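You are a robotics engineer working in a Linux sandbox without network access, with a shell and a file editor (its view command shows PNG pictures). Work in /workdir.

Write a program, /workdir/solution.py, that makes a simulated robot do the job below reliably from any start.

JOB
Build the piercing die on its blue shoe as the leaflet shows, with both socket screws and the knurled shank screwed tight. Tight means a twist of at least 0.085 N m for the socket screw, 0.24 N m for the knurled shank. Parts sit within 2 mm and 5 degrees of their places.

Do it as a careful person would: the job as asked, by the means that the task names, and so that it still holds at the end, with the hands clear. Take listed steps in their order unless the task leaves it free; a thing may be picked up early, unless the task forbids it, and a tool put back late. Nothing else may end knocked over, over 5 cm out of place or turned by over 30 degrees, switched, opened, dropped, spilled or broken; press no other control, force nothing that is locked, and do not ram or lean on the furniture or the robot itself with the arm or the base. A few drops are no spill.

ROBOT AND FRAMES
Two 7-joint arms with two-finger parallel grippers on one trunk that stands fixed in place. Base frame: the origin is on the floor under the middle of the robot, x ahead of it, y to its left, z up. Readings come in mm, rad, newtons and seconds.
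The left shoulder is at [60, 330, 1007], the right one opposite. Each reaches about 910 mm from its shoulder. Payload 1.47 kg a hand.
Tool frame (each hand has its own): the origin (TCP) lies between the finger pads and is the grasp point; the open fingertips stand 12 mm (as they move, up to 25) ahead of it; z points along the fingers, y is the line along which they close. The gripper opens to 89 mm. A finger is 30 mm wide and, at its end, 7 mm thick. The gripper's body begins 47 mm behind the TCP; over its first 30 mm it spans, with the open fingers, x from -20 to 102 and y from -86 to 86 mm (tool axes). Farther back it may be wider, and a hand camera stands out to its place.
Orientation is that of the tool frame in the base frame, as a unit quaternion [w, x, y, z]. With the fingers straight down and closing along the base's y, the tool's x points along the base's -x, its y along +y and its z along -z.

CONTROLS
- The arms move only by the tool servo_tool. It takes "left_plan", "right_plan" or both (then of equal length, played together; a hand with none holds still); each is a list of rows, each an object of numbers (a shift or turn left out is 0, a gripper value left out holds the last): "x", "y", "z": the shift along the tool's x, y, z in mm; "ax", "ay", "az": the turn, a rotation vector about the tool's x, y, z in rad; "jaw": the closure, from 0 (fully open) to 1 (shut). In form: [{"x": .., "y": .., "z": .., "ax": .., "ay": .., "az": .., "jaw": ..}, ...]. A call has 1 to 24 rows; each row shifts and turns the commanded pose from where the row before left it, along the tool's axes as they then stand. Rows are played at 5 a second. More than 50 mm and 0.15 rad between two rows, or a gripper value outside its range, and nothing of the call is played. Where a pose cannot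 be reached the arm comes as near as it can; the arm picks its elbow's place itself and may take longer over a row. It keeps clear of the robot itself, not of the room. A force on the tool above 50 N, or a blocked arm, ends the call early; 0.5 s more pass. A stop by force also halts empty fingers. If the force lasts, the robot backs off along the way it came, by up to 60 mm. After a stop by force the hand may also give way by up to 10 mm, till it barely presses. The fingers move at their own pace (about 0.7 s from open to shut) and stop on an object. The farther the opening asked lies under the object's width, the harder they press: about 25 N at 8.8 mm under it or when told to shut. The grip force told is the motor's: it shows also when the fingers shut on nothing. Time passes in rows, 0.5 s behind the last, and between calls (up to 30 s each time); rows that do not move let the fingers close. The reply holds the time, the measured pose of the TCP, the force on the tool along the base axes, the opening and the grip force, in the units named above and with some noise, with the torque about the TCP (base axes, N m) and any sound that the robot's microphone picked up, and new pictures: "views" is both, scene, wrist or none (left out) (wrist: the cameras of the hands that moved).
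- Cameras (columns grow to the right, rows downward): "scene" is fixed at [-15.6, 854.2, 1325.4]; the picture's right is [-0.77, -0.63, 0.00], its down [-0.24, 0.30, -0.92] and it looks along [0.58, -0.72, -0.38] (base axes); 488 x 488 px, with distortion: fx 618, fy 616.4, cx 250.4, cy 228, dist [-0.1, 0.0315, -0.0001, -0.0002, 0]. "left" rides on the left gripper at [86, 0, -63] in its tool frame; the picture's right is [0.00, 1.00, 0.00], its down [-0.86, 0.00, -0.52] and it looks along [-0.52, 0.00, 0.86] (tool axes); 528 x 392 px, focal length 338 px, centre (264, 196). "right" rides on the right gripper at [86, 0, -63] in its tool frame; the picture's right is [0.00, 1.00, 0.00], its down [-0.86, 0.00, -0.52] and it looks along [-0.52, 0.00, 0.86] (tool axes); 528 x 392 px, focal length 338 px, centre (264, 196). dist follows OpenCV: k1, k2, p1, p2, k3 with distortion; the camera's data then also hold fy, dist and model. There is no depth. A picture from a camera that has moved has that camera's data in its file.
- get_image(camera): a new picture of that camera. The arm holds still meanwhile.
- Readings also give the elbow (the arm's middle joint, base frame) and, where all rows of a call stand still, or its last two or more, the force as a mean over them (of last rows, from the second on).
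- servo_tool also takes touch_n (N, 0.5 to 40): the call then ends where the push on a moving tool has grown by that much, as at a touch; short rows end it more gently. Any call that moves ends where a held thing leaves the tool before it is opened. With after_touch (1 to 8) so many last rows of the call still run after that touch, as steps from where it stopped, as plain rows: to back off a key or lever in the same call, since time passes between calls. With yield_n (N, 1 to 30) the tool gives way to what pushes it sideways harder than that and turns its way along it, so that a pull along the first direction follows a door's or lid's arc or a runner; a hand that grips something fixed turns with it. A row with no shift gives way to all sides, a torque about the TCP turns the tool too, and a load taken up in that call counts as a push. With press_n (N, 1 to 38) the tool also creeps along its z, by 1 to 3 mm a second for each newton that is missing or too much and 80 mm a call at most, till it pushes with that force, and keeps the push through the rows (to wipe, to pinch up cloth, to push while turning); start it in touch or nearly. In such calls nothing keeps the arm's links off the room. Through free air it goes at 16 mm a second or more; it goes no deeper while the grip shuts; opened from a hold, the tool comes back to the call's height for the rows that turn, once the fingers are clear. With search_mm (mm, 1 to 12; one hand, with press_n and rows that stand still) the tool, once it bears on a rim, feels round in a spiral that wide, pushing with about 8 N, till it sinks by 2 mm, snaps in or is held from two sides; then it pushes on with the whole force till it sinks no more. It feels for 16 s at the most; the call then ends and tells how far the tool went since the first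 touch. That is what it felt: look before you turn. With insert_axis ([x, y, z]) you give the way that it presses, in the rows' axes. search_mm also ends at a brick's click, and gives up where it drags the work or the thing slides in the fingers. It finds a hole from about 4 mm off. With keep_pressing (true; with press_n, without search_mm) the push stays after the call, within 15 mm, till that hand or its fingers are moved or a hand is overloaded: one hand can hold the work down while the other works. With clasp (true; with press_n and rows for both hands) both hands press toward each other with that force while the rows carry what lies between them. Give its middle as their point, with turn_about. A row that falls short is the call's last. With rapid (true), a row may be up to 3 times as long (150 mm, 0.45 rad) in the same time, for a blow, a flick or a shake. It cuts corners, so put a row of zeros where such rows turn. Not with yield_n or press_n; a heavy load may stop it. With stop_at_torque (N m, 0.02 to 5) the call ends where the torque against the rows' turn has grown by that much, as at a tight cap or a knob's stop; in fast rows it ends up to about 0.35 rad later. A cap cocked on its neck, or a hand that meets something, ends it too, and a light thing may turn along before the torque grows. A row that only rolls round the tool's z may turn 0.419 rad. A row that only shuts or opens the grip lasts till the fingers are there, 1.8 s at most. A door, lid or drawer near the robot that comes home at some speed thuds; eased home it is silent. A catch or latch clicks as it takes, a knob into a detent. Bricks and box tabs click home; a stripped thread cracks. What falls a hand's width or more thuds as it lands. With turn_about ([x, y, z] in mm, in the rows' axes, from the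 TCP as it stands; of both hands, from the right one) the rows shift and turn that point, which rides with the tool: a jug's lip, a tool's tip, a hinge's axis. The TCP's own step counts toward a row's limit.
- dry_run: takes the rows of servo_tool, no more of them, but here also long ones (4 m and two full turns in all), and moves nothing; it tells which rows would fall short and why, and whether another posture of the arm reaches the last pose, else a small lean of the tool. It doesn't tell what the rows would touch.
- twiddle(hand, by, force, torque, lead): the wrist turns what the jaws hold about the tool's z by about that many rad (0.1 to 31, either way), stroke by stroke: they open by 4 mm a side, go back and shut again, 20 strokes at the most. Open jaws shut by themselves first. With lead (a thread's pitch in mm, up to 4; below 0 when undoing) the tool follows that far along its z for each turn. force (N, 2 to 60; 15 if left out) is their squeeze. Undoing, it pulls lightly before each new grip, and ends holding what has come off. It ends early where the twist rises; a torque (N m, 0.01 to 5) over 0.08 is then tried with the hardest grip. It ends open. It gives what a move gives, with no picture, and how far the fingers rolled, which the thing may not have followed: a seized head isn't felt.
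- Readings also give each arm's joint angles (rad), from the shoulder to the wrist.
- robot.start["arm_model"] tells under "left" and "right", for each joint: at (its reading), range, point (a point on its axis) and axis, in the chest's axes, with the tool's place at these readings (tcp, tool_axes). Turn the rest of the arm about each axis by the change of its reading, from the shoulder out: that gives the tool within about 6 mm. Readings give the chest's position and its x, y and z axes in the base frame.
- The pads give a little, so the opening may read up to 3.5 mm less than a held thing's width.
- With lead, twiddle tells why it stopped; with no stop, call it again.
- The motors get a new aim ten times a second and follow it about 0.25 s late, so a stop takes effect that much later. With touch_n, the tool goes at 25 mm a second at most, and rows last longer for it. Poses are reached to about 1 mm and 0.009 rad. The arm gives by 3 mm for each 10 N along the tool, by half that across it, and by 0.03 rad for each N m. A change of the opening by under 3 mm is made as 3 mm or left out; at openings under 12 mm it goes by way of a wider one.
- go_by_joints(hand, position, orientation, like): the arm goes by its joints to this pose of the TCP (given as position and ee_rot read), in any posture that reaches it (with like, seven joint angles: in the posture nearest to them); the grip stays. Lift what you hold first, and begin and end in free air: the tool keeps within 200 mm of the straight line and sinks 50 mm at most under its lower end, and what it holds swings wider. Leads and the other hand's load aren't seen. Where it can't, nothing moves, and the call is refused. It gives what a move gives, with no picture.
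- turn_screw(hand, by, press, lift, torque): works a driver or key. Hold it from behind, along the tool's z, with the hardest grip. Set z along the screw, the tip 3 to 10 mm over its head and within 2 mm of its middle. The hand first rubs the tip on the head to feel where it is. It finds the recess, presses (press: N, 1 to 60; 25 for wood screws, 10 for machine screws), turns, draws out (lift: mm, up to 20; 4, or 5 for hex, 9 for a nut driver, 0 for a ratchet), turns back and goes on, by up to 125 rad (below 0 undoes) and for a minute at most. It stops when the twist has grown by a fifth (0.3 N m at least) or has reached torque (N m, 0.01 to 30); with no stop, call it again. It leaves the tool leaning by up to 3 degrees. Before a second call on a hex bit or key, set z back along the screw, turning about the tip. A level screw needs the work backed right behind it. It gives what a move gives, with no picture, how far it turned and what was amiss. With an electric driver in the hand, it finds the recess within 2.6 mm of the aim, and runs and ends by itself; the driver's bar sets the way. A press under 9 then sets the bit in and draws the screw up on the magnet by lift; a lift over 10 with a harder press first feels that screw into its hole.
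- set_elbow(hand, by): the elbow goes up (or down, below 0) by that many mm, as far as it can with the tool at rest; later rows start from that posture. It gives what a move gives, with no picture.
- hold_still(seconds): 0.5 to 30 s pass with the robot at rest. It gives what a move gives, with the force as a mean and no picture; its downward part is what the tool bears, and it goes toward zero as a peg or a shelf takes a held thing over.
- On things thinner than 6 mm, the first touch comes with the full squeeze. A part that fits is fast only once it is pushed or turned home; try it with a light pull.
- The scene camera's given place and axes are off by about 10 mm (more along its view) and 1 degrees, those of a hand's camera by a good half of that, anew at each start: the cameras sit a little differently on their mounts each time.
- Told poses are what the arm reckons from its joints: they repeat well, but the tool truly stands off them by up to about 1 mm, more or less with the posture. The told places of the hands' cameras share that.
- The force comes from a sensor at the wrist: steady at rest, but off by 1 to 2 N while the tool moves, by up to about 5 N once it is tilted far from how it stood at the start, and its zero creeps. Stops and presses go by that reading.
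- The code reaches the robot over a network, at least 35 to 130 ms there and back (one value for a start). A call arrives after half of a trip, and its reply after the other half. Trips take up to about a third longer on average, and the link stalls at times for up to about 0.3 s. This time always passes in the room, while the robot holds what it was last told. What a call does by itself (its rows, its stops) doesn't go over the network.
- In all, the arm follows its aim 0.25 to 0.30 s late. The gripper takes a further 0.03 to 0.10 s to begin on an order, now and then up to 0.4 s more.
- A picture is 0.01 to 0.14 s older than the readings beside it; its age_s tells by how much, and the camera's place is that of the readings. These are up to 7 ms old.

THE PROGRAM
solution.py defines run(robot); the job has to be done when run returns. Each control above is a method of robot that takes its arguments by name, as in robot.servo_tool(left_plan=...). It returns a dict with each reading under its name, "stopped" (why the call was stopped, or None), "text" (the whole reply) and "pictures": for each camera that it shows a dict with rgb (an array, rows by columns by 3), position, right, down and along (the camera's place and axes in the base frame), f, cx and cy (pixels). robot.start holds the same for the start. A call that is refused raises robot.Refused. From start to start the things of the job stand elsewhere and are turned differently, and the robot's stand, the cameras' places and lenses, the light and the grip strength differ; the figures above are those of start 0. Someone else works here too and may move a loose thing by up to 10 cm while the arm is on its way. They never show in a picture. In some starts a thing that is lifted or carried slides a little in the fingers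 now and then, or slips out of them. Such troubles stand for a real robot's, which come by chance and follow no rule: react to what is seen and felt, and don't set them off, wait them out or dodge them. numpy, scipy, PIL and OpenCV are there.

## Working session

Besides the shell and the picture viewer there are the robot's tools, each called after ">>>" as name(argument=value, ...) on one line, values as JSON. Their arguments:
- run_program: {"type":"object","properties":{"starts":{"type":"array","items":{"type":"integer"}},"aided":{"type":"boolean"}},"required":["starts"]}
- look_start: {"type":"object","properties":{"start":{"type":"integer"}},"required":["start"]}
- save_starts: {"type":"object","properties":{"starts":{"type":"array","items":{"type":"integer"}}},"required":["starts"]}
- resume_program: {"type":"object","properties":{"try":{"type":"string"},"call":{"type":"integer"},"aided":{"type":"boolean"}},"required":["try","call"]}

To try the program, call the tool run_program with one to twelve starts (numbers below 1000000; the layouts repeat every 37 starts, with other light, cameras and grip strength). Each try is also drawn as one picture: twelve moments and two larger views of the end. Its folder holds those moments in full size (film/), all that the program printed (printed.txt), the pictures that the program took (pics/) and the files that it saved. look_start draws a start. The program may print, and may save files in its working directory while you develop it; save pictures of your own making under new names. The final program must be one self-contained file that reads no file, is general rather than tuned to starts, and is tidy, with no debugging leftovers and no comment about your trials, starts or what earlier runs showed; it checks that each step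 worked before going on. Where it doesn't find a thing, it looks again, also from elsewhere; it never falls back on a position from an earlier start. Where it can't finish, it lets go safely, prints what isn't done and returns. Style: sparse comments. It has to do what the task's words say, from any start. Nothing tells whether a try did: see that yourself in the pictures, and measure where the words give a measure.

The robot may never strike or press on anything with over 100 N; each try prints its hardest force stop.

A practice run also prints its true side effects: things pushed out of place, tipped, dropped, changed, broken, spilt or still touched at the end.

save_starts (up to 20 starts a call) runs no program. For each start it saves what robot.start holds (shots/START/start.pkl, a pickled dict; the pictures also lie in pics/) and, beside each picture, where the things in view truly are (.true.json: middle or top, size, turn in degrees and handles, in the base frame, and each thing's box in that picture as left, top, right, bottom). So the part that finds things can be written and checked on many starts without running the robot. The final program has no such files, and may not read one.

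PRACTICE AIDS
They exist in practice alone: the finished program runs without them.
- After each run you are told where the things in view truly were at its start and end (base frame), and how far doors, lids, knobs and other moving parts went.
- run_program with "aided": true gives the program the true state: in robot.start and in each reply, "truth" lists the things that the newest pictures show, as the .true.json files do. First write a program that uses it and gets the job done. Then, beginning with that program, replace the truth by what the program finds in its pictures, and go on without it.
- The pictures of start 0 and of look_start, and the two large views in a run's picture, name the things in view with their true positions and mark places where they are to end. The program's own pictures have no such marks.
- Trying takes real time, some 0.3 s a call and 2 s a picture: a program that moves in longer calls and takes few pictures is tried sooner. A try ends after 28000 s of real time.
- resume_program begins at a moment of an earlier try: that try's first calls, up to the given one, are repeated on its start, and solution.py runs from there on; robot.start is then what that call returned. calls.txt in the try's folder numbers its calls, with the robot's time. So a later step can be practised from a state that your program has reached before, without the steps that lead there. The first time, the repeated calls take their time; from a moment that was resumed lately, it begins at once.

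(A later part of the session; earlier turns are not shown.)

```bash
cd /workdir; cat dev/src/10_geom.py dev/src/20_vision.py
```

```text
"""Builds the piercing die. Lengths are in mm, angles in rad unless a name says degrees."""
import math
from itertools import product

import cv2
import numpy as np
from scipy.spatial.transform import Rotation

UP = np.array([0.0, 0.0, 1.0])


class Trouble(Exception):
    """A step did not work out."""


def rot(vector):
    return Rotation.from_rotvec(vector).as_matrix()


def rotvec(matrix):
    return Rotation.from_matrix(matrix).as_rotvec()


def spin(degrees):
    return rot([0, 0, math.radians(degrees)])


def pointing(heading, tilt):
    """Fingers tilted from straight down toward the heading (degrees), the camera on that side."""
    return spin(heading) @ np.diag([1.0, -1.0, -1.0]) @ rot([0, math.radians(tilt), 0])


def aligned(axis, toward):
    """A frame with its z along the axis and its x as near to `toward` as can be."""
    y = unit(np.cross(axis, toward))
    return np.stack([np.cross(y, axis), y, axis], 1)


def bearing(vector):
    return math.degrees(math.atan2(vector[1], vector[0]))


def wrap(degrees, period=360):
    return (degrees + period / 2) % period - period / 2


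def unit(vector):
    return vector / (np.linalg.norm(vector, axis=-1, keepdims=True) + 1e-12)


def circle(x, y, z, radius, step=1.2):
    a = np.linspace(0, 2 * np.pi, max(16, int(2 * np.pi * radius / step)), endpoint=False)
    return np.stack([x + radius * np.cos(a), y + radius * np.sin(a), z + 0 * a,
                     -np.sin(a), np.cos(a), 0 * a], 1)


def segment(a, b, step=3.0):
    a, b = np.array(a, float), np.array(b, float)
    t = np.linspace(0, 1, max(3, int(np.linalg.norm(b - a) / step)))[:, None]
    return np.hstack([a + (b - a) * t, np.tile(unit(b - a), (len(t), 1))])


def rectangle(length, width, z, cut, step=3.0):
    a, b = length / 2, width / 2
    return np.vstack([segment([cut - a, s * b, z], [a - cut, s * b, z], step) for s in (-1, 1)]
                     + [segment([s * a, cut - b, z], [s * a, b - cut, z], step) for s in (-1, 1)])


class Shape:
    """Tubes (radius, z0, z1), slabs (length, width, z0, z1) and rims (x, y, z, radius).

    Edges are rows of a point and its tangent; the origin is the middle of the underside.
    """

    def __init__(self, tubes=(), slabs=(), rims=()):
        self.tubes, self.slabs, self.rims = list(tubes), list(slabs), list(rims)
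        self.height = max(s[-1] for s in self.tubes + self.slabs)
        self.radius = max([t[0] for t in self.tubes] + [math.hypot(*s[:2]) / 2 for s in self.slabs])
        cloud = []
        for radius, z0, z1 in self.tubes:
            cloud += [circle(0, 0, z, radius, 6)[:, :3] for z in np.linspace(z0, z1, int((z1 - z0) / 8) + 2)]
        for length, width, z0, z1 in self.slabs:
            x, y = np.meshgrid(np.linspace(-length / 2, length / 2, int(length / 7) + 2),
                               np.linspace(-width / 2, width / 2, int(width / 7) + 2))
            cloud += [np.stack([x.ravel(), y.ravel(), np.full(x.size, z1)], 1),
                      rectangle(length, width, (z0 + z1) / 2, 0, 6)[:, :3],
                      rectangle(length, width, z0, 0, 6)[:, :3]]
        self.cloud = np.vstack(cloud)

    def contains(self, points, grow):
        x, y, z = np.moveaxis(points, -1, 0)
        hit = np.zeros(x.shape, bool)
        for radius, z0, z1 in self.tubes:
            hit |= (np.hypot(x, y) < max(radius + grow, 0.75 * radius)) & (z > z0 - grow) & (z < z1 + grow)
        for length, width, z0, z1 in self.slabs:
            hit |= (abs(x) < length / 2 + grow) & (abs(y) < width / 2 + grow) & (z > z0 - grow) & (z < z1 + grow)
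        return hit

    def top_edges(self):
        edges = [circle(*rim) for rim in self.rims if rim[2] > self.height - 2]
        edges += [rectangle(s[0], s[1], s[3], 6, 1.5) for s in self.slabs if s[3] == self.height]
        return np.vstack(edges)

    def edges(self, eye):
        edges = [circle(*rim) for rim in self.rims]
        for radius, z0, z1 in self.tubes:
            far = math.hypot(eye[0], eye[1])
            if far > 1.3 * radius and z1 - z0 > 8:
                for side in (-1, 1):
                    a = math.atan2(eye[1], eye[0]) + side * math.acos(radius / far)
                    x, y = radius * math.cos(a), radius * math.sin(a)
                    edges.append(segment([x, y, z0 + 2], [x, y, z1 - 2]))
        for length, width, z0, z1 in self.slabs:
            low = rectangle(length, width, z0, 7, 6)
            outward = np.where(abs(low[:, 3:4]) > 0.5, [0, 1, 0], [1, 0, 0]) * np.sign(low[:, :3])
            facing = (unit(eye - low[:, :3]) * outward).sum(1) > 0.15
            edges += [rectangle(length, width, z1 - 0.5, 7), low[facing]]
        return np.vstack(edges)


def mirrored(z, *holes):
    return [(s * x, s * y, z, radius) for x, y, radius in holes for s in (-1, 1)]


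def round_rims(*rims):
    return [(0, 0, z, radius) for radius, z in rims]


SHAPES = {
    "shoe": Shape(slabs=[(230, 100, 0, 22)],
                  rims=mirrored(21, (85, 0, 9.12), (19, 0, 5.45), (46, 12, 4.08), (46, -12, 2.87))),
    "rack": Shape(slabs=[(135, 100, 0, 22)]),
    "rest": Shape(slabs=[(126, 46, 0, 13)]),
    "die block": Shape(slabs=[(116, 48, 0, 15)], rims=mirrored(14.2, (19, 0, 8.2), (46, 12, 4.2), (46, -12, 3.0))),
    "stripper": Shape(slabs=[(116, 48, 0, 12)], rims=mirrored(11.2, (19, 0, 5.3), (46, 12, 4.2), (46, -12, 3.0))),
    "punch plate": Shape(slabs=[(210, 46, 0, 10)], rims=mirrored(9.5, (85, 0, 9.5), (19, 0, 7.5)) + [(0, 0, 9.5, 4.2)]),
    "backing plate": Shape(slabs=[(210, 46, 0, 8)], rims=mirrored(7.5, (85, 0, 9.5)) + [(0, 0, 7.5, 5.0)]),
    "dowel": Shape([(4, 0, 45)], rims=round_rims((3.3, 45), (4, 44), (4, 1))),
    "pillar": Shape([(9, 0, 100)], rims=round_rims((8, 100), (9, 98.5), (9, 1))),
    "bush": Shape([(8, 0, 15)], rims=round_rims((7.7, 15), (5.3, 15), (8, 0.5))),
    "spring": Shape([(13.2, 0, 50)], rims=round_rims((13.1, 49), (10.2, 49.5))),
    "screw": Shape([(2.5, 0, 30), (5, 30, 38)], rims=round_rims((4.8, 38), (3, 38), (2.5, 0.5))),
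    "punch": Shape([(5, 0, 33), (7, 33, 38)], rims=round_rims((6.9, 38), (5, 0.5))),
    "shank": Shape([(4, 0, 15), (16.5, 15, 28), (12.5, 28, 64)], rims=round_rims((11.3, 64), (12.5, 62.5), (16.2, 28))),
    "key": Shape([(2.5, 0, 96)], [(58, 16, 96, 112)]),
    "tube": Shape([(6, 0, 30)], rims=round_rims((6, 30), (3.6, 30))),
}


class Part:
    """A thing of the job and where it is believed to be."""

    def __init__(self, kind, p, R=np.eye(3)):
        self.kind, self.shape = kind, SHAPES[kind]
        self.p, self.R = np.array(p, float), np.array(R)
        self.score = 0.0

    def at(self, *local):
        return self.p + self.R @ np.array(local, float)

    def moved(self, p=None, R=None):
        return Part(self.kind, self.p if p is None else p, self.R if R is None else R)

    def flipped(self):
        return self.moved(self.top, self.R * [1, -1, -1])

    @property
    def axis(self):
        return self.R[:, 2]

    @property
    def top(self):
        return self.at(0, 0, self.shape.height)

    @property
    def middle(self):
        return self.at(0, 0, self.shape.height / 2)

    @property
    def yaw(self):
        return bearing(self.R[:, 0])

    @property
    def lean(self):
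        return math.degrees(math.acos(min(1.0, max(-1.0, self.R[2, 2]))))

    def cloud(self):
        return self.shape.cloud @ self.R.T + self.p

    def contains(self, points, grow=0.0):
        return self.shape.contains((points - self.p) @ self.R, grow)


class Relief:
    """The height of the tallest part over each spot of the bench, with the parts widened by a margin."""

    def __init__(self, parts, floor, margin=0):
        self.floor = floor
        self.grid = np.full((340, 780), floor, np.float32)
        for cloud in sorted((part.cloud() for part in parts), key=lambda cloud: cloud[:, 2].max()):
            hull = cv2.convexHull(np.stack(self.cells(cloud)[::-1], 1).astype(np.int32))
            cv2.fillConvexPoly(self.grid, hull, float(cloud[:, 2].max()))
        if margin:
            self.grid = cv2.dilate(self.grid, cv2.getStructuringElement(cv2.MORPH_ELLIPSE, (margin | 1,) * 2))
        self.gaps = 2 * cv2.distanceTransform((self.grid < floor + 1).astype(np.uint8), cv2.DIST_L2, 5) - 1

    @staticmethod
    def cells(points):
        return (np.clip(np.round((points[..., 0] - 380) / 2).astype(int), 0, 339),
                np.clip(np.round((points[..., 1] + 780) / 2).astype(int), 0, 779))

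    def height(self, points):
        return self.grid[self.cells(points)]

    def room(self, points):
        """The level distance to the nearest part."""
        return self.gaps[self.cells(points)]


def fingertip(width):
    """How far the fingertips stand ahead of the TCP."""
    return 25 - 13.3 * (max(width, 0) / 89) ** 2.6


def hand_boxes(width):
    """Centres and half sizes of boxes round the hand, in the tool frame; fingers come first."""
    tip, half = fingertip(width), width / 2
    boxes = []
    for x, y0, y1, z0, z1 in ((15.3, half, half + 7.5, tip - 42, tip),
                              (9, half + 7, half + 14, tip - 45, tip - 8),
                              (13, max(half - 10, 0), half + 24, tip - 58, tip - 42),
                              (10, 20, max(half + 44, 54), tip - 100, tip - 56)):
        boxes += [(-x, x, y0, y1, z0, z1), (-x, x, -y1, -y0, z0, z1)]
    boxes += [(-20, 20, -51, 51, -77, -47), (-28, 28, -51, 51, -100, -77), (-37, 37, -47, 47, -150, -100),
              (-58, -30, -19, 19, -128, -82), (72, 114, -24, 24, -106, -58), (30, 80, -8, 8, -128, -85),
              (-44, 44, -44, 44, -290, -150)]
    boxes = np.array(boxes, float)
    return (boxes[:, 1::2] + boxes[:, ::2]) / 2, (boxes[:, 1::2] - boxes[:, ::2]) / 2


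CORNERS = np.array([[x, y, z] for x in (-1, 1) for y in (-1, 1) for z in (-1, 1)], float)


# ---------------------------------------------------------------- vision

MOUNT_P = np.array([86.2, 0.0, -63.3])
MOUNT_R = rot(rotvec(np.array([[0, 1, 0], [-0.8558, 0, -0.5173], [-0.5173, 0, 0.8558]]).T))


class View:
    """A hand camera's picture. `mount` is the camera's offset and turn on its mount, shared with the arm."""

    def __init__(self, picture, tcp, width, mount):
        self.rgb = np.asarray(picture["rgb"], np.uint8)
        self.focal = picture["f"]
        self.centre = np.array([picture["cx"], picture["cy"]]) - 0.5
        axes = np.stack([picture["right"], picture["down"], picture["along"]], 1)
        self.tool_R = rot(rotvec(axes)) @ MOUNT_R.T
        self.tcp, self.width, self.mount = np.array(tcp, float), width, mount
        self.image = cv2.GaussianBlur(16 * np.sqrt(self.rgb.astype(np.float32) + 6), (0, 0), 0.6)

    def camera(self):
        return (self.tcp + self.tool_R @ (MOUNT_P + self.mount[:3]),
                self.tool_R @ MOUNT_R @ rot(self.mount[3:]))

    def project(self, points):
        eye, axes = self.camera()
        d = (points - eye) @ axes
        return d[..., :2] / np.maximum(d[..., 2:], 1.0) * self.focal + self.centre

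    def ground(self, pixels, z):
        eye, axes = self.camera()
        pixels = np.asarray(pixels, float)
        d = np.concatenate([(pixels - self.centre) / self.focal, np.ones(pixels.shape[:-1] + (1,))], -1) @ axes.T
        return eye + d * ((z - eye[2]) / np.minimum(d[..., 2:], -0.05))

    def paint(self, mask, points):
        hull = cv2.convexHull(np.round(np.clip(self.project(points), -3000, 3000)).astype(np.int32))
        cv2.fillConvexPoly(mask, hull, 1)

    def blocked(self, grow=3, parts=()):
        """Pixels on the fingers, on the given parts or at the picture's border."""
        mask = np.zeros(self.rgb.shape[:2], np.uint8)
        centres, halves = hand_boxes(self.width)
        for centre, half in zip(centres[:6], halves[:6]):
            self.paint(mask, (centre + CORNERS * half) @ self.tool_R.T + self.tcp)
        for part in parts:
            self.paint(mask, part.cloud())
        mask[[0, -1]] = mask[:, [0, -1]] = 1
        return cv2.dilate(mask, np.ones((2 * grow + 1, 2 * grow + 1), np.uint8)) > 0

    def lookup(self, array, points):
        pixels = np.round(self.project(points)).astype(int)
        return array[np.clip(pixels[..., 1], 0, array.shape[0] - 1), np.clip(pixels[..., 0], 0, array.shape[1] - 1)]

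    def sees(self, points, part=None, others=(), grow=3):
        """Which points are hidden neither by the fingers, nor by their own part, nor by the others."""
        seen = ~self.lookup(self.blocked(grow), points)
        eye = self.camera()[0]
        rays = points[:, None] + unit(eye - points)[:, None] * np.arange(1.5, 110, 2.0)[:, None]
        low, high = rays.min((0, 1)), rays.max((0, 1))
        if part is not None:
            seen &= ~part.contains(rays, -1.3).any(1)
        for other in others:
            cloud = other.cloud()
            if (cloud.max(0) > low).all() and (cloud.min(0) < high).all():
                seen &= ~other.contains(rays, -0.3 if other.shape.slabs else 1.0).any(1)
        return seen

    def edge_offsets(self, pixels, normals, reach):
        """Offset along each normal to the strongest edge within reach, and that edge's strength."""
        t = np.arange(-reach - 1, reach + 1.01, 0.5)
        grid = pixels[:, None] + normals[:, None] * t[:, None]
        along = (normals[:, ::-1] * [1, -1])[:, None]
        profile = sum(cv2.remap(self.image, (grid + k * along).astype(np.float32), None, cv2.INTER_LINEAR,
                                borderMode=cv2.BORDER_REPLICATE) for k in (-0.7, 0, 0.7)) / 3
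        slope = np.linalg.norm(profile[:, 2:] - profile[:, :-2], axis=2)
        t = t[2:-2]
        peak = (slope[:, 1:-1] >= slope[:, :-2]) & (slope[:, 1:-1] >= slope[:, 2:])
        k = np.argmax(slope[:, 1:-1] * peak * np.exp(-0.5 * (t / reach) ** 2), 1)
        i = np.arange(len(pixels))
        a, b, c = slope[i, k], slope[i, k + 1], slope[i, k + 2]
        return t[k] + np.clip(0.25 * (a - c) / np.minimum(a - 2 * b + c, -1e-6), -0.5, 0.5), b * peak[i, k]


def align(edges_at, views, sigma, reaches):
    """Finds the parameters at which the edges, one array for each view, lie on the pictures' edges.

    Returns them with the share of the edge points that found a match.
    """
    sigma = np.array(sigma, float)
    free = np.flatnonzero(sigma)
    x = np.zeros(len(sigma))

    def pixels_at(x):
        return np.vstack([view.project(edges[:, :3]) for view, edges in zip(views, edges_at(x))])

    for reach in reaches:
        normals, targets, weights = [], [], []
        for view, edges in zip(views, edges_at(x)):
            pixels = view.project(edges[:, :3])
            normal = unit(view.project(edges[:, :3] + 0.1 * edges[:, 3:]) - pixels)[:, ::-1] * [1, -1]
            offset, strength = view.edge_offsets(pixels, normal, reach)
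            normals.append(normal)
            targets.append(pixels + normal * offset[:, None])
            weights.append(np.clip((strength - 2.5) / 6, 0, 1))
        normals, targets, weights = np.vstack(normals), np.vstack(targets), np.concatenate(weights)

        def miss(x):
            return ((pixels_at(x) - targets) * normals).sum(1)

        r = miss(x)
        J = np.stack([(miss(x + np.eye(len(x))[i] * sigma * 1e-3) - r) / 1e-3 for i in free], 1)
        step = np.zeros(len(free))
        for scale in (0.7, 0.45, 0.3, 0.3):
            w = weights / (1 + ((r + J @ step) / (scale * reach)) ** 2) ** 2
            step = -np.linalg.solve(J.T @ (J * w[:, None]) + np.eye(len(free)), J.T @ (w * r) + x[free] / sigma[free])
        x[free] += step * sigma[free]
    return x, float(np.mean(weights * (abs(miss(x)) < 0.9)))


def visible_edges(part, view, others=(), grow=3):
    edges = part.shape.edges(part.R.T @ (view.camera()[0] - part.p))
    return edges[view.sees(edges[:, :3] @ part.R.T + part.p, part, others, grow)]


def placed(edges, p, R):
    return np.hstack([edges[:, :3] @ R.T + p, edges[:, 3:] @ R.T])


def fit(part, views, sigma, reaches=(4, 2.5, 1.5, 1.5), others=(), axes=np.eye(3), riders=(), pivot=None):
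    """A copy of the part, shifted along and turned about the axes (as far as sigma allows) to suit the views.

    Riders move with the part and add their edges; others only hide it.
    """
    group = [part, *riders]
    pivot = part.middle if pivot is None else pivot
    seen = []
    for view in views:
        edges = np.vstack([placed(visible_edges(one, view, [o for o in [*group, *others] if o is not one]),
                                  one.p - pivot, one.R) for one in group])
        if len(edges) >= 10:
            seen.append((view, edges))
    if not seen:
        return part.moved()

    def edges_at(x):
        return [placed(edges, pivot + axes @ x[:3], rot(axes @ x[3:])) for _, edges in seen]

    x, score = align(edges_at, [view for view, _ in seen], sigma, reaches)
    turn = rot(axes @ x[3:])
    result = part.moved(pivot + axes @ x[:3] + turn @ (part.p - pivot), turn @ part.R)
    result.score = score * min(1.0, sum(len(edges) for _, edges in seen) / 30)
    return result


def finger_edges(width):
    half = width / 2
    edges = []
    for s in (-1, 1):
        edges += [segment([15, s * (half + 7.7), -6.3], [15, s * (half + 7.7), 8.7], 1),
                  segment([15, s * (half + 3), 10.7], [15, s * (half + 6), 10.7], 0.5),
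                  segment([11, s * half, 11.15], [-10, s * half, 11.15], 1.4),
                  segment([-14.3, s * half, 7.15], [-14.3, s * half, -3.85], 1.1)]
    return np.vstack(edges)


def calibrate(shoe, views, mount):
    """Fits the camera's mount and the shoe's pose together, from several views with open fingers."""
    outline = rectangle(230, 100, 21.5, 10, 5)
    for rough, reaches in ((True, (25, 16, 10, 6, 4)), (False, (3, 2, 2)), (None, (6, 4, 3, 2, 2))):
        start = mount.copy()
        if rough:
            seen = [outline[view.sees(outline[:, :3] @ shoe.R.T + shoe.p, grow=22)] for view in views]
        else:
            seen = [visible_edges(shoe, view, grow=5) for view in views]
        seen = [(view, edges) for view, edges in zip(views, seen) if len(edges) > 10]
        fingers = [(view, placed(finger_edges(view.width), view.tcp, view.tool_R)) for view in views if rough is None]

        def edges_at(x):
            mount[:] = start + x[4:]
            p, R = shoe.p + x[:3], rot([0, 0, x[3]]) @ shoe.R
            return [placed(edges, p, R) for _, edges in seen] + [edges for _, edges in fingers]

        x, score = align(edges_at, [view for view, _ in seen + fingers],
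                         [20, 20, 20, 0.1, 6, 6, 6, 0.02, 0.02, 0.02], reaches)
        mount[:] = start + x[4:]
        shoe = shoe.moved(shoe.p + x[:3], rot([0, 0, x[3]]) @ shoe.R)
    shoe.score = score
    return shoe


def edge_map(views, z, low, size, cell):
    """Edge directions (doubled angles, as complex numbers) in the plane at height z."""
    x, y = np.meshgrid(low[0] + np.arange(size[0] * cell) + 0.5 - cell / 2,
                       low[1] + np.arange(size[1] * cell) + 0.5 - cell / 2, indexing="ij")
    points = np.stack([x, y, np.full(x.shape, z)], -1)
    total, count = np.zeros(x.shape + (2,), np.float32), np.zeros(x.shape, np.float32)
    for view in views:
        pixels = view.project(points).astype(np.float32)
        flat = cv2.GaussianBlur(cv2.remap(view.image, pixels, None, cv2.INTER_LINEAR), (0, 0), 0.6)
        gx, gy = np.gradient(flat, axis=(0, 1))
        tensor = np.stack([(gx * gx - gy * gy).sum(2), 2 * (gx * gy).sum(2)], -1)
        valid = cv2.remap((~view.blocked(6)).astype(np.uint8), pixels, None, cv2.INTER_NEAREST)
        total += tensor * (valid / (np.linalg.norm(tensor, axis=2) + 30))[..., None]
        count += valid
    field = cv2.resize(total / np.maximum(count, 1)[..., None], (size[1], size[0]), interpolation=cv2.INTER_AREA)
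    return field[..., 0] + 1j * field[..., 1]


def scan(kind, views, z, count=4):
    """The most likely poses of a part that stands upright with its underside at height z."""
    shape = SHAPES[kind]
    cell = 2 if shape.slabs else 1
    corners = np.vstack([view.ground([[0, 0], [528, 0], [0, 392], [528, 392]], z) for view in views])[:, :2]
    low = np.maximum(corners.min(0), [380, -750]) - shape.radius
    high = np.minimum(corners.max(0), [1020, 750]) + shape.radius
    size = [cv2.getOptimalDFTSize(int(s / cell) + 1) for s in high - low]
    spectrum = np.fft.fft2(edge_map(views, z + shape.height, low, size, cell))
    best, best_yaw = np.full(size, -1.0), np.zeros(size)
    edges = shape.top_edges()
    for yaw in np.arange(-180, 0, 2.0 if shape.radius > 90 else 3.0) if shape.slabs else [0.0]:
        turned = placed(edges, 0, spin(yaw))
        template = np.zeros(size, complex)
        index = np.round(turned[:, :2] / cell).astype(int)
        np.add.at(template, (index[:, 0], index[:, 1]), -(turned[:, 3] + 1j * turned[:, 4]) ** 2 / len(edges))
        score = np.fft.ifft2(spectrum * np.conj(np.fft.fft2(template))).real
        best_yaw[score > best] = yaw
        best = np.maximum(best, score)
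    found = []
    for _ in range(count):
        i, j = np.unravel_index(best.argmax(), size)
        part = Part(kind, [low[0] + i * cell, low[1] + j * cell, z], spin(best_yaw[i, j]))
        part.score = best[i, j]
        found.append(part)
        cv2.circle(best, (int(j), int(i)), int(min(shape.radius * 1.5, 40) / cell), -1, -1)
    return found


def strange_edges(view, known):
    """Edge directions in a picture (doubled angles, as complex numbers) that the known parts don't explain."""
    gy, gx = np.gradient(cv2.GaussianBlur(view.image, (0, 0), 0.7), axis=(0, 1))
    field = np.stack([(gx * gx - gy * gy).sum(2), 2 * (gx * gy).sum(2)], -1)
    field /= np.linalg.norm(field, axis=2, keepdims=True) + 12
    mask = view.blocked(4, [part for part in known if part.shape.tubes]).astype(np.uint8)
    for part in known:
        if part.shape.slabs:
            edges = placed(visible_edges(part, view, [o for o in known if o is not part]), part.p, part.R)
            ends = [view.project(edges[:, :3] + reach * edges[:, 3:]) for reach in (-2.5, 2.5)]
            cv2.polylines(mask, np.round(np.stack(ends, 1)).astype(np.int32), False, 1, 5)
    return field * (1 - mask)[..., None]


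def outline_match(shape, view, field, bottoms, axes):
    """How well the outlines of a round part, for many poses at once, lie on a picture's edges."""
    ends = np.stack([bottoms, bottoms + shape.height * axes])
    a, b = view.project(ends) @ np.array([1, 1j])
    rays = ends - view.camera()[0]
    scale_a, scale_b = (view.focal / np.maximum(rays @ view.camera()[1][:, 2], 20))[..., None]
    squash = abs((unit(rays[0] + rays[1]) * axes).sum(1))[:, None] + 1e-3
    a, b = a[:, None], b[:, None]
    along = (b - a + 1e-6) / abs(b - a + 1e-6)

    def match(pixels, tangents):
        found = field[np.clip(np.round(pixels.imag).astype(int), 0, field.shape[0] - 1),
                      np.clip(np.round(pixels.real).astype(int), 0, field.shape[1] - 1)]
        return -(found * np.conj(tangents * tangents)).real.mean(1)

    t = np.linspace(0.07, 0.93, 7)
    radii = np.array([next(r for r, _, z1 in shape.tubes if z1 >= k * shape.height) for k in t])
    out = 1j * along * radii * (scale_a + (scale_b - scale_a) * t)
    sides = [match(a + (b - a) * t + s * out, along) for s in (-1, 1)]
    angle = np.array([-0.9, 0.0, 0.9])
    rim = along * (squash * np.cos(angle) + 1j * np.sin(angle))
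    tangent = along * (1j * np.cos(angle) - squash * np.sin(angle))
    caps = sum(match(end + s * rim * tube[0] * scale, tangent / abs(tangent))
               for end, s, tube, scale in ((a, -1, shape.tubes[0], scale_a), (b, 1, shape.tubes[-1], scale_b))) / 2
    share = np.clip(abs(b - a)[:, 0] / (abs(b - a)[:, 0] + 3 * shape.radius * scale_a[:, 0]), 0, 0.72)
    return share * (0.3 * (sides[0] + sides[1]) + 0.4 * np.minimum(*sides)) + (1 - share) * caps


def hunt(kind, views, known, relief, low, high, count=6):
    """The most likely poses of a round part that stands, lies or leans anywhere between two corners."""
    shape, random = SHAPES[kind], np.random.default_rng(0)
    n = int(np.clip(np.prod(np.subtract(high, low)), 40000, 300000) * 1.5)
    rise = random.choice([0.0, 0.0, 0.0, 0.5, 0.5, 1.0], n)
    rise = np.where(rise == 0.5, random.uniform(0, 1, n), rise) * np.pi / 2
    turn = random.uniform(0, 2 * np.pi, n)
    axes = np.stack([np.cos(turn) * np.cos(rise), np.sin(turn) * np.cos(rise), np.sin(rise)], 1)
    feet = np.hstack([random.uniform(low, high, (n, 2)), np.zeros((n, 1))])
    middles = feet + axes * shape.height / 2
    feet[:, 2] = relief.height(np.where(rise[:, None] == 0, middles, feet)) + shape.tubes[-1][0] * np.cos(rise)
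    middles = feet + axes * shape.height / 2
    axes *= np.where(rise < 1.2, random.choice([-1, 1], n), 1)[:, None]
    edges = [strange_edges(view, known) for view in views]
    for blur, keep, copies, spread in ((3.0, 2500, 12, 2.5), (2.2, 1200, 14, 1.6), (1.5, 600, 16, 1.0),
                                       (1.0, 400, 16, 0.6), (1.0, 400, 1, 0.0)):
        bottoms = middles - axes * shape.height / 2
        scores = np.sort([outline_match(shape, view, cv2.GaussianBlur(field, (0, 0), blur) @ np.array([1, 1j]),
                                        bottoms, axes) for view, field in zip(views, edges)], 0)[-3:].mean(0)
        scores[middles[:, 2] < relief.height(middles) - 12 * abs(axes[:, 2]) ** 4 + 1] = -1
        order = np.argsort(-scores)[:20 * keep]
        # Only the best few in each cell go on, so that no single spot crowds out the rest.
        cell = np.round(middles[order, :2] / 12) @ [1000, 1]
        by_cell = np.argsort(cell, kind="stable")
        rank = np.arange(len(order)) - np.searchsorted(cell[by_cell], cell[by_cell])
        order = order[np.sort(by_cell[rank < 25])][:keep]
        middles, axes, scores = (np.repeat(array[order], copies, 0) for array in (middles, axes, scores))
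        noise = spread * (np.arange(len(axes)) % copies > 0)[:, None]
        middles = middles + noise * (random.normal(size=axes.shape) + axes * random.normal(size=(len(axes), 1)) * 1.5)
        axes = unit(axes + noise * random.normal(size=axes.shape) * 2 / shape.height)
    found = []
    for middle, axis, score in zip(middles, axes, scores):
        if len(found) < count and all(np.linalg.norm(middle - f.middle) > 8 or axis @ f.axis < 0 for f in found):
            found.append(Part(kind, middle - axis * shape.height / 2, aligned(axis, [0.1, 0, -1])))
            found[-1].score = score
    return found


def colour(part, views, others=()):
    """Median colour (logarithms) of a part's upper side."""
    shape = part.shape
    if shape.slabs:
        length, width = shape.slabs[-1][:2]
        local = rectangle(length - 10, width - 10, shape.height, 0)[:, :3]
    else:
        local = np.vstack([circle(0, 0, shape.height * k, 0.8 * shape.tubes[-1][0])[:, :3]
                           for k in ((1,) if part.lean < 30 else (0.25, 0.5, 0.75))])
    points = local @ part.R.T + part.p
    samples = np.vstack([view.lookup(view.rgb, points)[view.sees(points, None, others)] for view in views])
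    return np.log(np.median(samples, 0) + 4.0) if len(samples) > 4 else None


def bench_colour(views):
    return np.log(np.median(np.vstack([view.rgb[~view.blocked(5)][::7] for view in views]), 0) + 4.0)


# Tints relative to the bench's mat: red minus green, blue minus green, and the range of brightness.
TINTS = {
    "shoe": (0.0, 0.36, -0.8, 0.8),
    "rack": (0.43, -0.26, -0.6, 0.9),
    "stripper": (0.34, -0.5, -0.6, 1.1),
    "die block": (0.21, 0.15, -0.35, 1.3),
    "punch plate": (0.21, 0.15, -0.2, 1.3),
    "backing plate": (0.18, 0.22, -1.8, -0.15),
    "bush": (0.14, 0.16, -2.2, -0.1),
    "spring": (-0.42, -0.27, -1.4, 0.6),
}


def tint_suits(part, views, mat):
    if part.kind not in TINTS:
        return True
    found = colour(part, views)
    if found is None:
        return False
    red, green, blue = found - mat
    want_red, want_blue, dark, bright = TINTS[part.kind]
    return math.hypot(red - green - want_red, blue - green - want_blue) < 0.27 and dark < green < bright
```

```bash
cd /workdir; cat dev/src/30_arm.py dev/src/40_bench.py
```

```text
# ---------------------------------------------------------------- arms

OPEN = 88.8


def floats(values):
    return [float(v) for v in values]


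def heading_of(R):
    return bearing(np.cross(UP, R[:, 1]))


def hand_hang(R, width):
    """How far the hand hangs below the TCP; the fingertips' corners are rounded."""
    centres, halves = hand_boxes(width)
    lows = centres @ R[2] - halves @ abs(R[2])
    lows[:2] += 2.5 * (abs(R[2, 0]) + abs(R[2, 2]) - math.hypot(R[2, 0], R[2, 2]))
    return -lows.min()


class Arm:
    """Moves one arm by absolute poses. `p` and `R` follow the commanded pose, `held` is in the tool frame."""

    def __init__(self, robot, side):
        self.robot, self.side = robot, side
        self.sign = 1 if side == "left" else -1
        self.shoulder = np.array([60.0, 330.0 * self.sign, 1007.0])
        self.mount = np.zeros(6)
        self.reply = robot.start
        self.p, self.R = self.pose()
        self.readings = 1
        self.held = None
        self.held_width = 0.0
        self.dropped = None
        self.parked = False

    def read(self, name):
        return np.array(self.reply[f"{self.side}_{name}"], float)

    def pose(self):
        w, x, y, z = self.read("ee_rot")
        return self.read("position"), Rotation.from_quat([x, y, z, w]).as_matrix()

    @property
    def width(self):
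        return float(self.read("width"))

    def load(self, pose=None):
        """The held part in the base frame."""
        p, R = pose or self.pose()
        return self.held.moved(p + R @ self.held.p, R @ self.held.R)

    def hold(self, part):
        p, R = self.pose()
        self.held = part.moved(R.T @ (part.p - p), R.T @ part.R)
        self.held_width = self.width

    def lose(self):
        self.dropped, self.held = self.load(), None
        raise Trouble(f"the {self.dropped.kind} slipped out of the fingers")

    def radial(self, p):
        return bearing(np.subtract(p, self.shoulder))

    def roll(self, p, R):
        """How far the camera is turned away from the far side, in degrees."""
        return wrap(heading_of(R) - self.radial(p))

    def wrist(self, p, R):
        """The tool's axis level with the wrist, and the wrist's place when the arm is stretched."""
        centre = p - 246.8 * R[:, 2]
        toward = self.shoulder - centre
        return centre, centre + 76 * unit(toward - (toward @ R[:, 2]) * R[:, 2])

    def spare_reach(self, p, R):
        return 648.8 - np.linalg.norm(self.shoulder - self.wrist(p, R)[1])

    def clearance(self, p, R, width, points):
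        """Distance from the hand and the forearm to the nearest of the points that rise above the fingertips."""
        centres, halves = hand_boxes(width)
        points = points[points[:, 2] > p[2] - hand_hang(R, width) - 0.3]
        local = (points - p) @ R
        local = local[(abs(local[:, 0] - 25) < 115) & (abs(local[:, 1]) < 115) & (local[:, 2] < 50)]
        gap = 25.0
        if len(local):
            gap = np.sqrt((np.maximum(abs(local[:, None] - centres) - halves, 0) ** 2).sum(2).min())
        centre, wrist = self.wrist(p, R)
        tall = points[points[:, 2] > wrist[2] - 80]
        for a, b in ((centre, wrist), (wrist, self.shoulder)) if len(tall) else ():
            t = np.clip((tall - a) @ (b - a) / ((b - a) @ (b - a)), 0, 1)
            gap = min(gap, np.linalg.norm(tall - a - t[:, None] * (b - a), axis=1).min() - 52)
        return min(gap, 25.0)

    def hull(self, p, R, width):
        """Points on the hand, its wrist and its load."""
        centres, halves = hand_boxes(width)
        local = (centres[:, None] + np.vstack([CORNERS, CORNERS * [1, 0, 1]]) * halves[:, None]).reshape(-1, 3)
        points = [local @ R.T + p, circle(*(self.wrist(p, R)[1] - 50 * UP), 40, 30)[:, :3]]
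        return np.vstack(points + ([self.load((p, R)).cloud()] if self.held else []))

    def sweep(self, p, R):
        """Poses from the present one to the goal, turning the way that does not wind up the wrist."""
        first, last = (self.radial(q) for q in (self.p, p))
        start, end = first + self.roll(self.p, self.R), last + self.roll(p, R)
        lean = spin(-start) @ self.R
        turn = rotvec(lean.T @ spin(-end) @ R)
        n = math.ceil(max(np.linalg.norm(p - self.p) / (32 if self.held else 45),
                          (math.radians(abs(end - start)) + np.linalg.norm(turn)) / 0.135, 1))
        return [(self.p + (p - self.p) * t, spin(start + (end - start) * t) @ lean @ rot(turn * t))
                for t in np.linspace(0, 1, n + 1)]

    def rows_to(self, p, R, step, turn_step):
        turn = rotvec(self.R.T @ R)
        n = max(1, math.ceil(max(np.linalg.norm(p - self.p) / step, np.linalg.norm(turn) / turn_step)))
        rows = [dict(zip(("x", "y", "z", "ax", "ay", "az"),
                         floats([*((self.R @ rot(turn * i / n)).T @ (p - self.p) / n), *(turn / n)])))
                for i in range(n)]
        self.p, self.R = np.array(p, float), R
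        return rows

    def follow(self, *items, step=46.0, settle=1, look=False, free=True, **options):
        """Plays poses (p, R), openings (a number) and plain rows. Returns whether it got to the end."""
        rows = []
        for item in items:
            if isinstance(item, tuple):
                rows += self.rows_to(np.array(item[0], float), item[1], step, 0.4 if "rapid" in options else 0.14)
            else:
                rows.append(item if isinstance(item, dict) else {"jaw": float(np.clip(1 - item / OPEN, 0, 1))})
        rows += [{}] * settle
        self.parked = False
        for first in range(0, len(rows), 24):
            views = {"views": "wrist"} if look and first + 24 >= len(rows) else {}
            self.reply = self.robot.servo_tool(**{self.side + "_plan": rows[first:first + 24]}, **views, **options)
            short = self.reply["stopped"] or "out of reach" in self.reply["text"]
            if short or "press_n" in options:
                self.resync()
            if self.held and ("left the tool" in str(self.reply["stopped"]) or self.width < 0.6 * self.held_width):
                self.lose()
            if short:
                return False
        if free and settle:
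            self.readings = min(self.readings + 1, 6)
            p, R = self.pose()
            self.p = self.p + (p - self.p) / self.readings
            self.R = self.R @ rot(rotvec(self.R.T @ R) / self.readings)
        return True

    def resync(self):
        self.p, self.R = self.pose()
        self.readings = 0

    def go(self, *items, **options):
        if not self.follow(*items, **options):
            raise Trouble(f"the {self.side} arm was stopped on its way")

    def rise(self, by, *items, **options):
        self.go((self.p + UP * by, self.R), *items, **options)

    def approach(self, p, R, point):
        """Goes to a pose and corrects until a point that rides with the tool (given in its frame) is there."""
        self.go((p, R), step=20)
        for _ in range(3):
            now_p, now_R = self.pose()
            error = (p + R @ point - now_p - now_R @ point) * [1, 1, 0]
            if np.linalg.norm(error) < 0.45:
                break
            self.go((self.p + 0.8 * error, self.R), free=False)

    def let_go(self, opening):
        self.held = None
        self.go(opening, {}, free=False)

    def view(self):
        picture = (self.reply.get("pictures") or {}).get(self.side)
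        if picture is None:
            picture = self.robot.get_image(camera=self.side)["pictures"][self.side]
        return View(picture, self.read("position"), self.width, self.mount)

    def swing(self, p, R):
        """Goes by the joints to the posture with the elbow up and the camera on the far side."""
        x, y, z, w = Rotation.from_matrix(R).as_quat()
        self.reply = self.robot.go_by_joints(hand=self.side, position=floats(p), orientation=floats([w, x, y, z]),
                                             like=[0.3, 0.2, 0.0, 1.9, 0.0, 0.8, 0.0])
        self.resync()


# ---------------------------------------------------------------- the bench

# What stands in the two racks: kind, place on the rack, height of the underside over the bench.
RACKS = {
    "left": [("pillar", -40, 30, 6), ("pillar", 40, 30, 6), ("dowel", -45, -30, 6), ("dowel", 0, -30, 6),
             ("shank", 45, -30, 7.5)],
    "right": [("punch", -45, -30, 6), ("punch", 0, -30, 6), ("screw", 45, -30, 6), ("screw", 45, 30, 6),
              ("tube", -30, 30, 22), ("key", -30, 30, 6)],
}
REST_HEIGHT = 13.0
ON_BENCH = [("die block", 0, 1), ("stripper", 0, 1), ("punch plate", REST_HEIGHT, 1),
            ("backing plate", REST_HEIGHT, 1), ("spring", 0, 2), ("bush", 0, 2)]
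REVERSIBLE = ("dowel", "pillar", "spring", "bush")
FLAT = [3, 3, 0, 0, 0, 0.05]
UPRIGHT = [3, 3, 0, 0, 0, 0]


class Bench:
    """Knows where things are, and moves the arms among them."""

    def __init__(self, robot):
        self.robot = robot
        self.left, self.right = self.arms = Arm(robot, "left"), Arm(robot, "right")
        self.z = 740.0
        self.shoe = None
        self.racks, self.rests = {}, {}
        self.loose, self.built = [], []
        self.mat = None
        self.headroom = 12.0

    def things(self, *except_for):
        everything = [self.shoe, *self.built, *self.racks.values(), *self.rests.values(), *self.loose]
        return [part for part in everything if part and not any(part is e for e in except_for)]

    def cloud(self, *except_for):
        return np.vstack([part.cloud() for part in self.things(*except_for)])

    def nearer_arm(self, p):
        return max(self.arms, key=lambda arm: -np.linalg.norm(p - arm.shoulder))

    def way(self, arm, p, R, width=None):
        """Poses that lead up, across and down to the goal, just high enough to clear everything."""
        relief = Relief(self.things(), self.z + (52 if self.racks else 120), 19)
        poses = arm.sweep(np.array(p, float), R)
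        height = -np.inf
        for pose in poses:
            for opening in {arm.width, arm.width if width is None else width}:
                hull = arm.hull(*pose, opening)
                height = max(height, pose[0][2] + (relief.height(hull) - hull[:, 2]).max() + self.headroom)
        across = [(np.array([q[0], q[1], max(q[2], height)]), turn) for q, turn in poses]
        return ([across[0], {}] * bool(arm.p[2] < height - 1) + [width] * (width is not None) + across[1:]
                + [{}, poses[-1]] * bool(p[2] < height))

    def travel(self, arm, p, R, width=None, look=False):
        self.park(self.right if arm is self.left else self.left)
        arm.go(*self.way(arm, p, R, width), step=33 if arm.held else 46, look=look)

    def park(self, arm):
        if not arm.parked:
            arm.go(*self.way(arm, [480, 390 * arm.sign, 1000], pointing(0, 20)))
            arm.parked = True

    def glance(self, arm, x, y, height=280, heading=0, tilt=28):
        p, R = np.array([x, y, self.z + height]), pointing(heading, tilt)
        while arm.spare_reach(p, R) < 6:
            p[:2] += 5 * unit(arm.shoulder - p)[:2]
        self.travel(arm, p, R, None if arm.held else OPEN, look=True)
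        return arm.view()

    def overview(self, wide=False):
        """Pictures of the whole working area from both hands."""
        places = [(600, 250, 280, 28), (760, 180, 230, 36), (590, 50, 260, 28)]
        if wide:
            places = [(580, 400, 240, 28), (740, 400, 220, 36), (760, 200, 210, 36), (730, 30, 210, 36),
                      (560, 40, 220, 25), (560, 220, 220, 25)]
        return [self.glance(arm, x, y * arm.sign - 45, height, 0, tilt)
                for arm in self.arms for x, y, height, tilt in places]

    def look_round(self, point):
        """Three pictures of a place from different sides."""
        arm = self.nearer_arm(point)
        heading = arm.radial(point)
        return [self.glance(arm, *(point + spin(heading) @ [ahead, aside, 0])[:2], height, heading, tilt)
                for ahead, aside, height, tilt in ((-50, 70, 160, 33), (-125, 0, 150, 45), (-50, -70, 160, 33))]

    def find(self, kind, views, z, count=1, known=()):
        """Up to `count` upright parts of that kind, other than the known ones."""
        found = []
        for guess in scan(kind, views, z, 3 * count + 6):
            if guess.score < 0.25 or any(k.contains(guess.middle, 2) or k.contains(guess.top, 2) for k in known):
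                continue
            part = fit(guess, views, FLAT if guess.shape.slabs else UPRIGHT, others=known)
            if part.score > 0.45 and tint_suits(part, views, self.mat):
                found.append((guess.score + part.score, part))
        chosen = []
        for _, part in sorted(found, key=lambda pair: -pair[0]):
            if len(chosen) < count and not any(c.contains(part.middle, 5) for c in chosen):
                chosen.append(part)
        return chosen

    def calibrate(self, arm, guess):
        views = []
        x, y = guess.p[:2]
        for dx, dy, height, heading, tilt in ((-30, 30, 175, -25, 30), (-30, 40, 165, -65, 30),
                                              (-50, 10, 160, 10, 18), (-25, 15, 165, -10, 40)):
            views.append(self.glance(arm, x + dx, y + dy * arm.sign, height, heading * arm.sign, tilt))
        start = max((scan("shoe", views[:1], self.z + dz, 1)[0] for dz in (-12, 0, 12)),
                    key=lambda part: part.score - (np.linalg.norm(part.p[:2] - guess.p[:2]) > 30))
        shoe = calibrate(start, views, arm.mount)
        log("calibrate", arm.side, shoe.p, round(shoe.score, 2), arm.mount)
        if shoe.score < 0.6:
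            raise Trouble(f"the {arm.side} camera could not be calibrated on the shoe")
        return shoe

    def take_stock(self, views):
        """Adds what the views show and is not yet known. Returns whether everything is known."""
        for rack in self.find("rack", views, self.z, 2 - len(self.racks), self.things()):
            side = "left" if rack.p[1] > self.shoe.p[1] else "right"
            self.racks[side] = rack
            self.loose += [Part(kind, rack.at(u, v, z), rack.R) for kind, u, v, z in RACKS[side]]
        complete = len(self.racks) == 2
        for kind, z, count in ON_BENCH:
            count -= sum(part.kind == kind for part in self.loose)
            found = self.find(kind, views, self.z + z, count, self.things()) if count else []
            self.loose += found
            complete &= len(found) == count
            if z and found:
                self.rests[kind] = Part("rest", found[0].p - UP * z, found[0].R)
        return complete

    def survey(self):
        for arm in self.arms:
            arm.swing([520, 300 * arm.sign, 1020], pointing(0, 20))
            arm.parked = True
        views = self.overview()
        self.mat = bench_colour(views)
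        guesses = [part for view in (views[2], views[5]) for dz in (-15, 0, 15)
                   for part in scan("shoe", [view], self.z + dz, 2) if tint_suits(part, [view], self.mat)]
        if not guesses:
            raise Trouble("the shoe was not found")
        guess = max(guesses, key=lambda part: part.score)
        a, b = self.calibrate(self.right, guess), self.calibrate(self.left, guess)
        self.shoe = Part("shoe", (a.p + b.p) / 2, spin(a.yaw + wrap(b.yaw - a.yaw, 180) / 2))
        self.z = self.shoe.p[2]
        if not self.take_stock(views):
            self.take_stock(self.overview(wide=True))

    def spot(self, kind, views, near, reach):
        """The part of that kind, in any pose, that best suits the views within reach of a point."""
        known = self.things()
        if SHAPES[kind].slabs:
            guesses = [guess for z in (0, 9, 22, 37) for guess in scan(kind, views, self.z + z, 3)]
        else:
            low, high = np.maximum(near[:2] - reach, [470, -660]), np.minimum(near[:2] + reach, [915, 600])
            guesses = hunt(kind, views, known, Relief(known, self.z), low, high)
        found = []
        for guess in guesses:
            if np.linalg.norm((guess.middle - near)[:2]) > 1.5 * reach:
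                continue
            part, turn = guess, 0.1 * bool(guess.shape.slabs)
            for reaches in ((6, 4, 3), (2.5, 1.5, 1.5))[not turn:]:
                part = fit(part, views, [3, 3, 3, 0.1, 0.1, turn], reaches, known, part.R)
            inside = any(other.kind != "rest" and other.contains(part.middle, -2) for other in known)
            if not inside and part.score > 0.35 and tint_suits(part, views, self.mat):
                found.append((guess.score + part.score, part))
            log("  guess", kind, part.middle, part.axis, round(guess.score, 2), round(part.score, 2), inside, tint_suits(part, views, self.mat))
        for view in views: log("spot", kind, view, *[part for _, part in sorted(found, key=lambda pair: -pair[0])[:1]], *known)
        if not found:
            return None
        part = max(found, key=lambda pair: pair[0])[1]
        if kind in REVERSIBLE and part.axis[2] < 0:
            part = part.flipped()
        if part.lean < (2 if part.shape.slabs else 7) and abs(part.p[2] - self.z) < 2.5:
            part = part.moved([*part.middle[:2], self.z], spin(part.yaw))
            part = fit(part, views, FLAT if part.shape.slabs else UPRIGHT, others=known)
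        return part

    def search(self, kind, near):
        """Finds a part that is not where it was: first near that place, then all over the bench."""
        part = self.spot(kind, self.look_round(near), near, 130)
        if part is None:
            part = self.spot(kind, self.overview(wide=True), self.shoe.p, 700)
        if part and np.linalg.norm((part.middle - near)[:2]) > 60:
            part = self.spot(kind, self.look_round(part.middle), part.middle, 50)
        if part is None:
            raise Trouble(f"the {kind} was not found")
        log("found", kind, part.middle, part.axis, round(part.yaw, 1), truth(kind))
        self.loose.insert(0, part)
        return part

    def forget(self, part):
        self.loose = [other for other in self.loose if other is not part]
```

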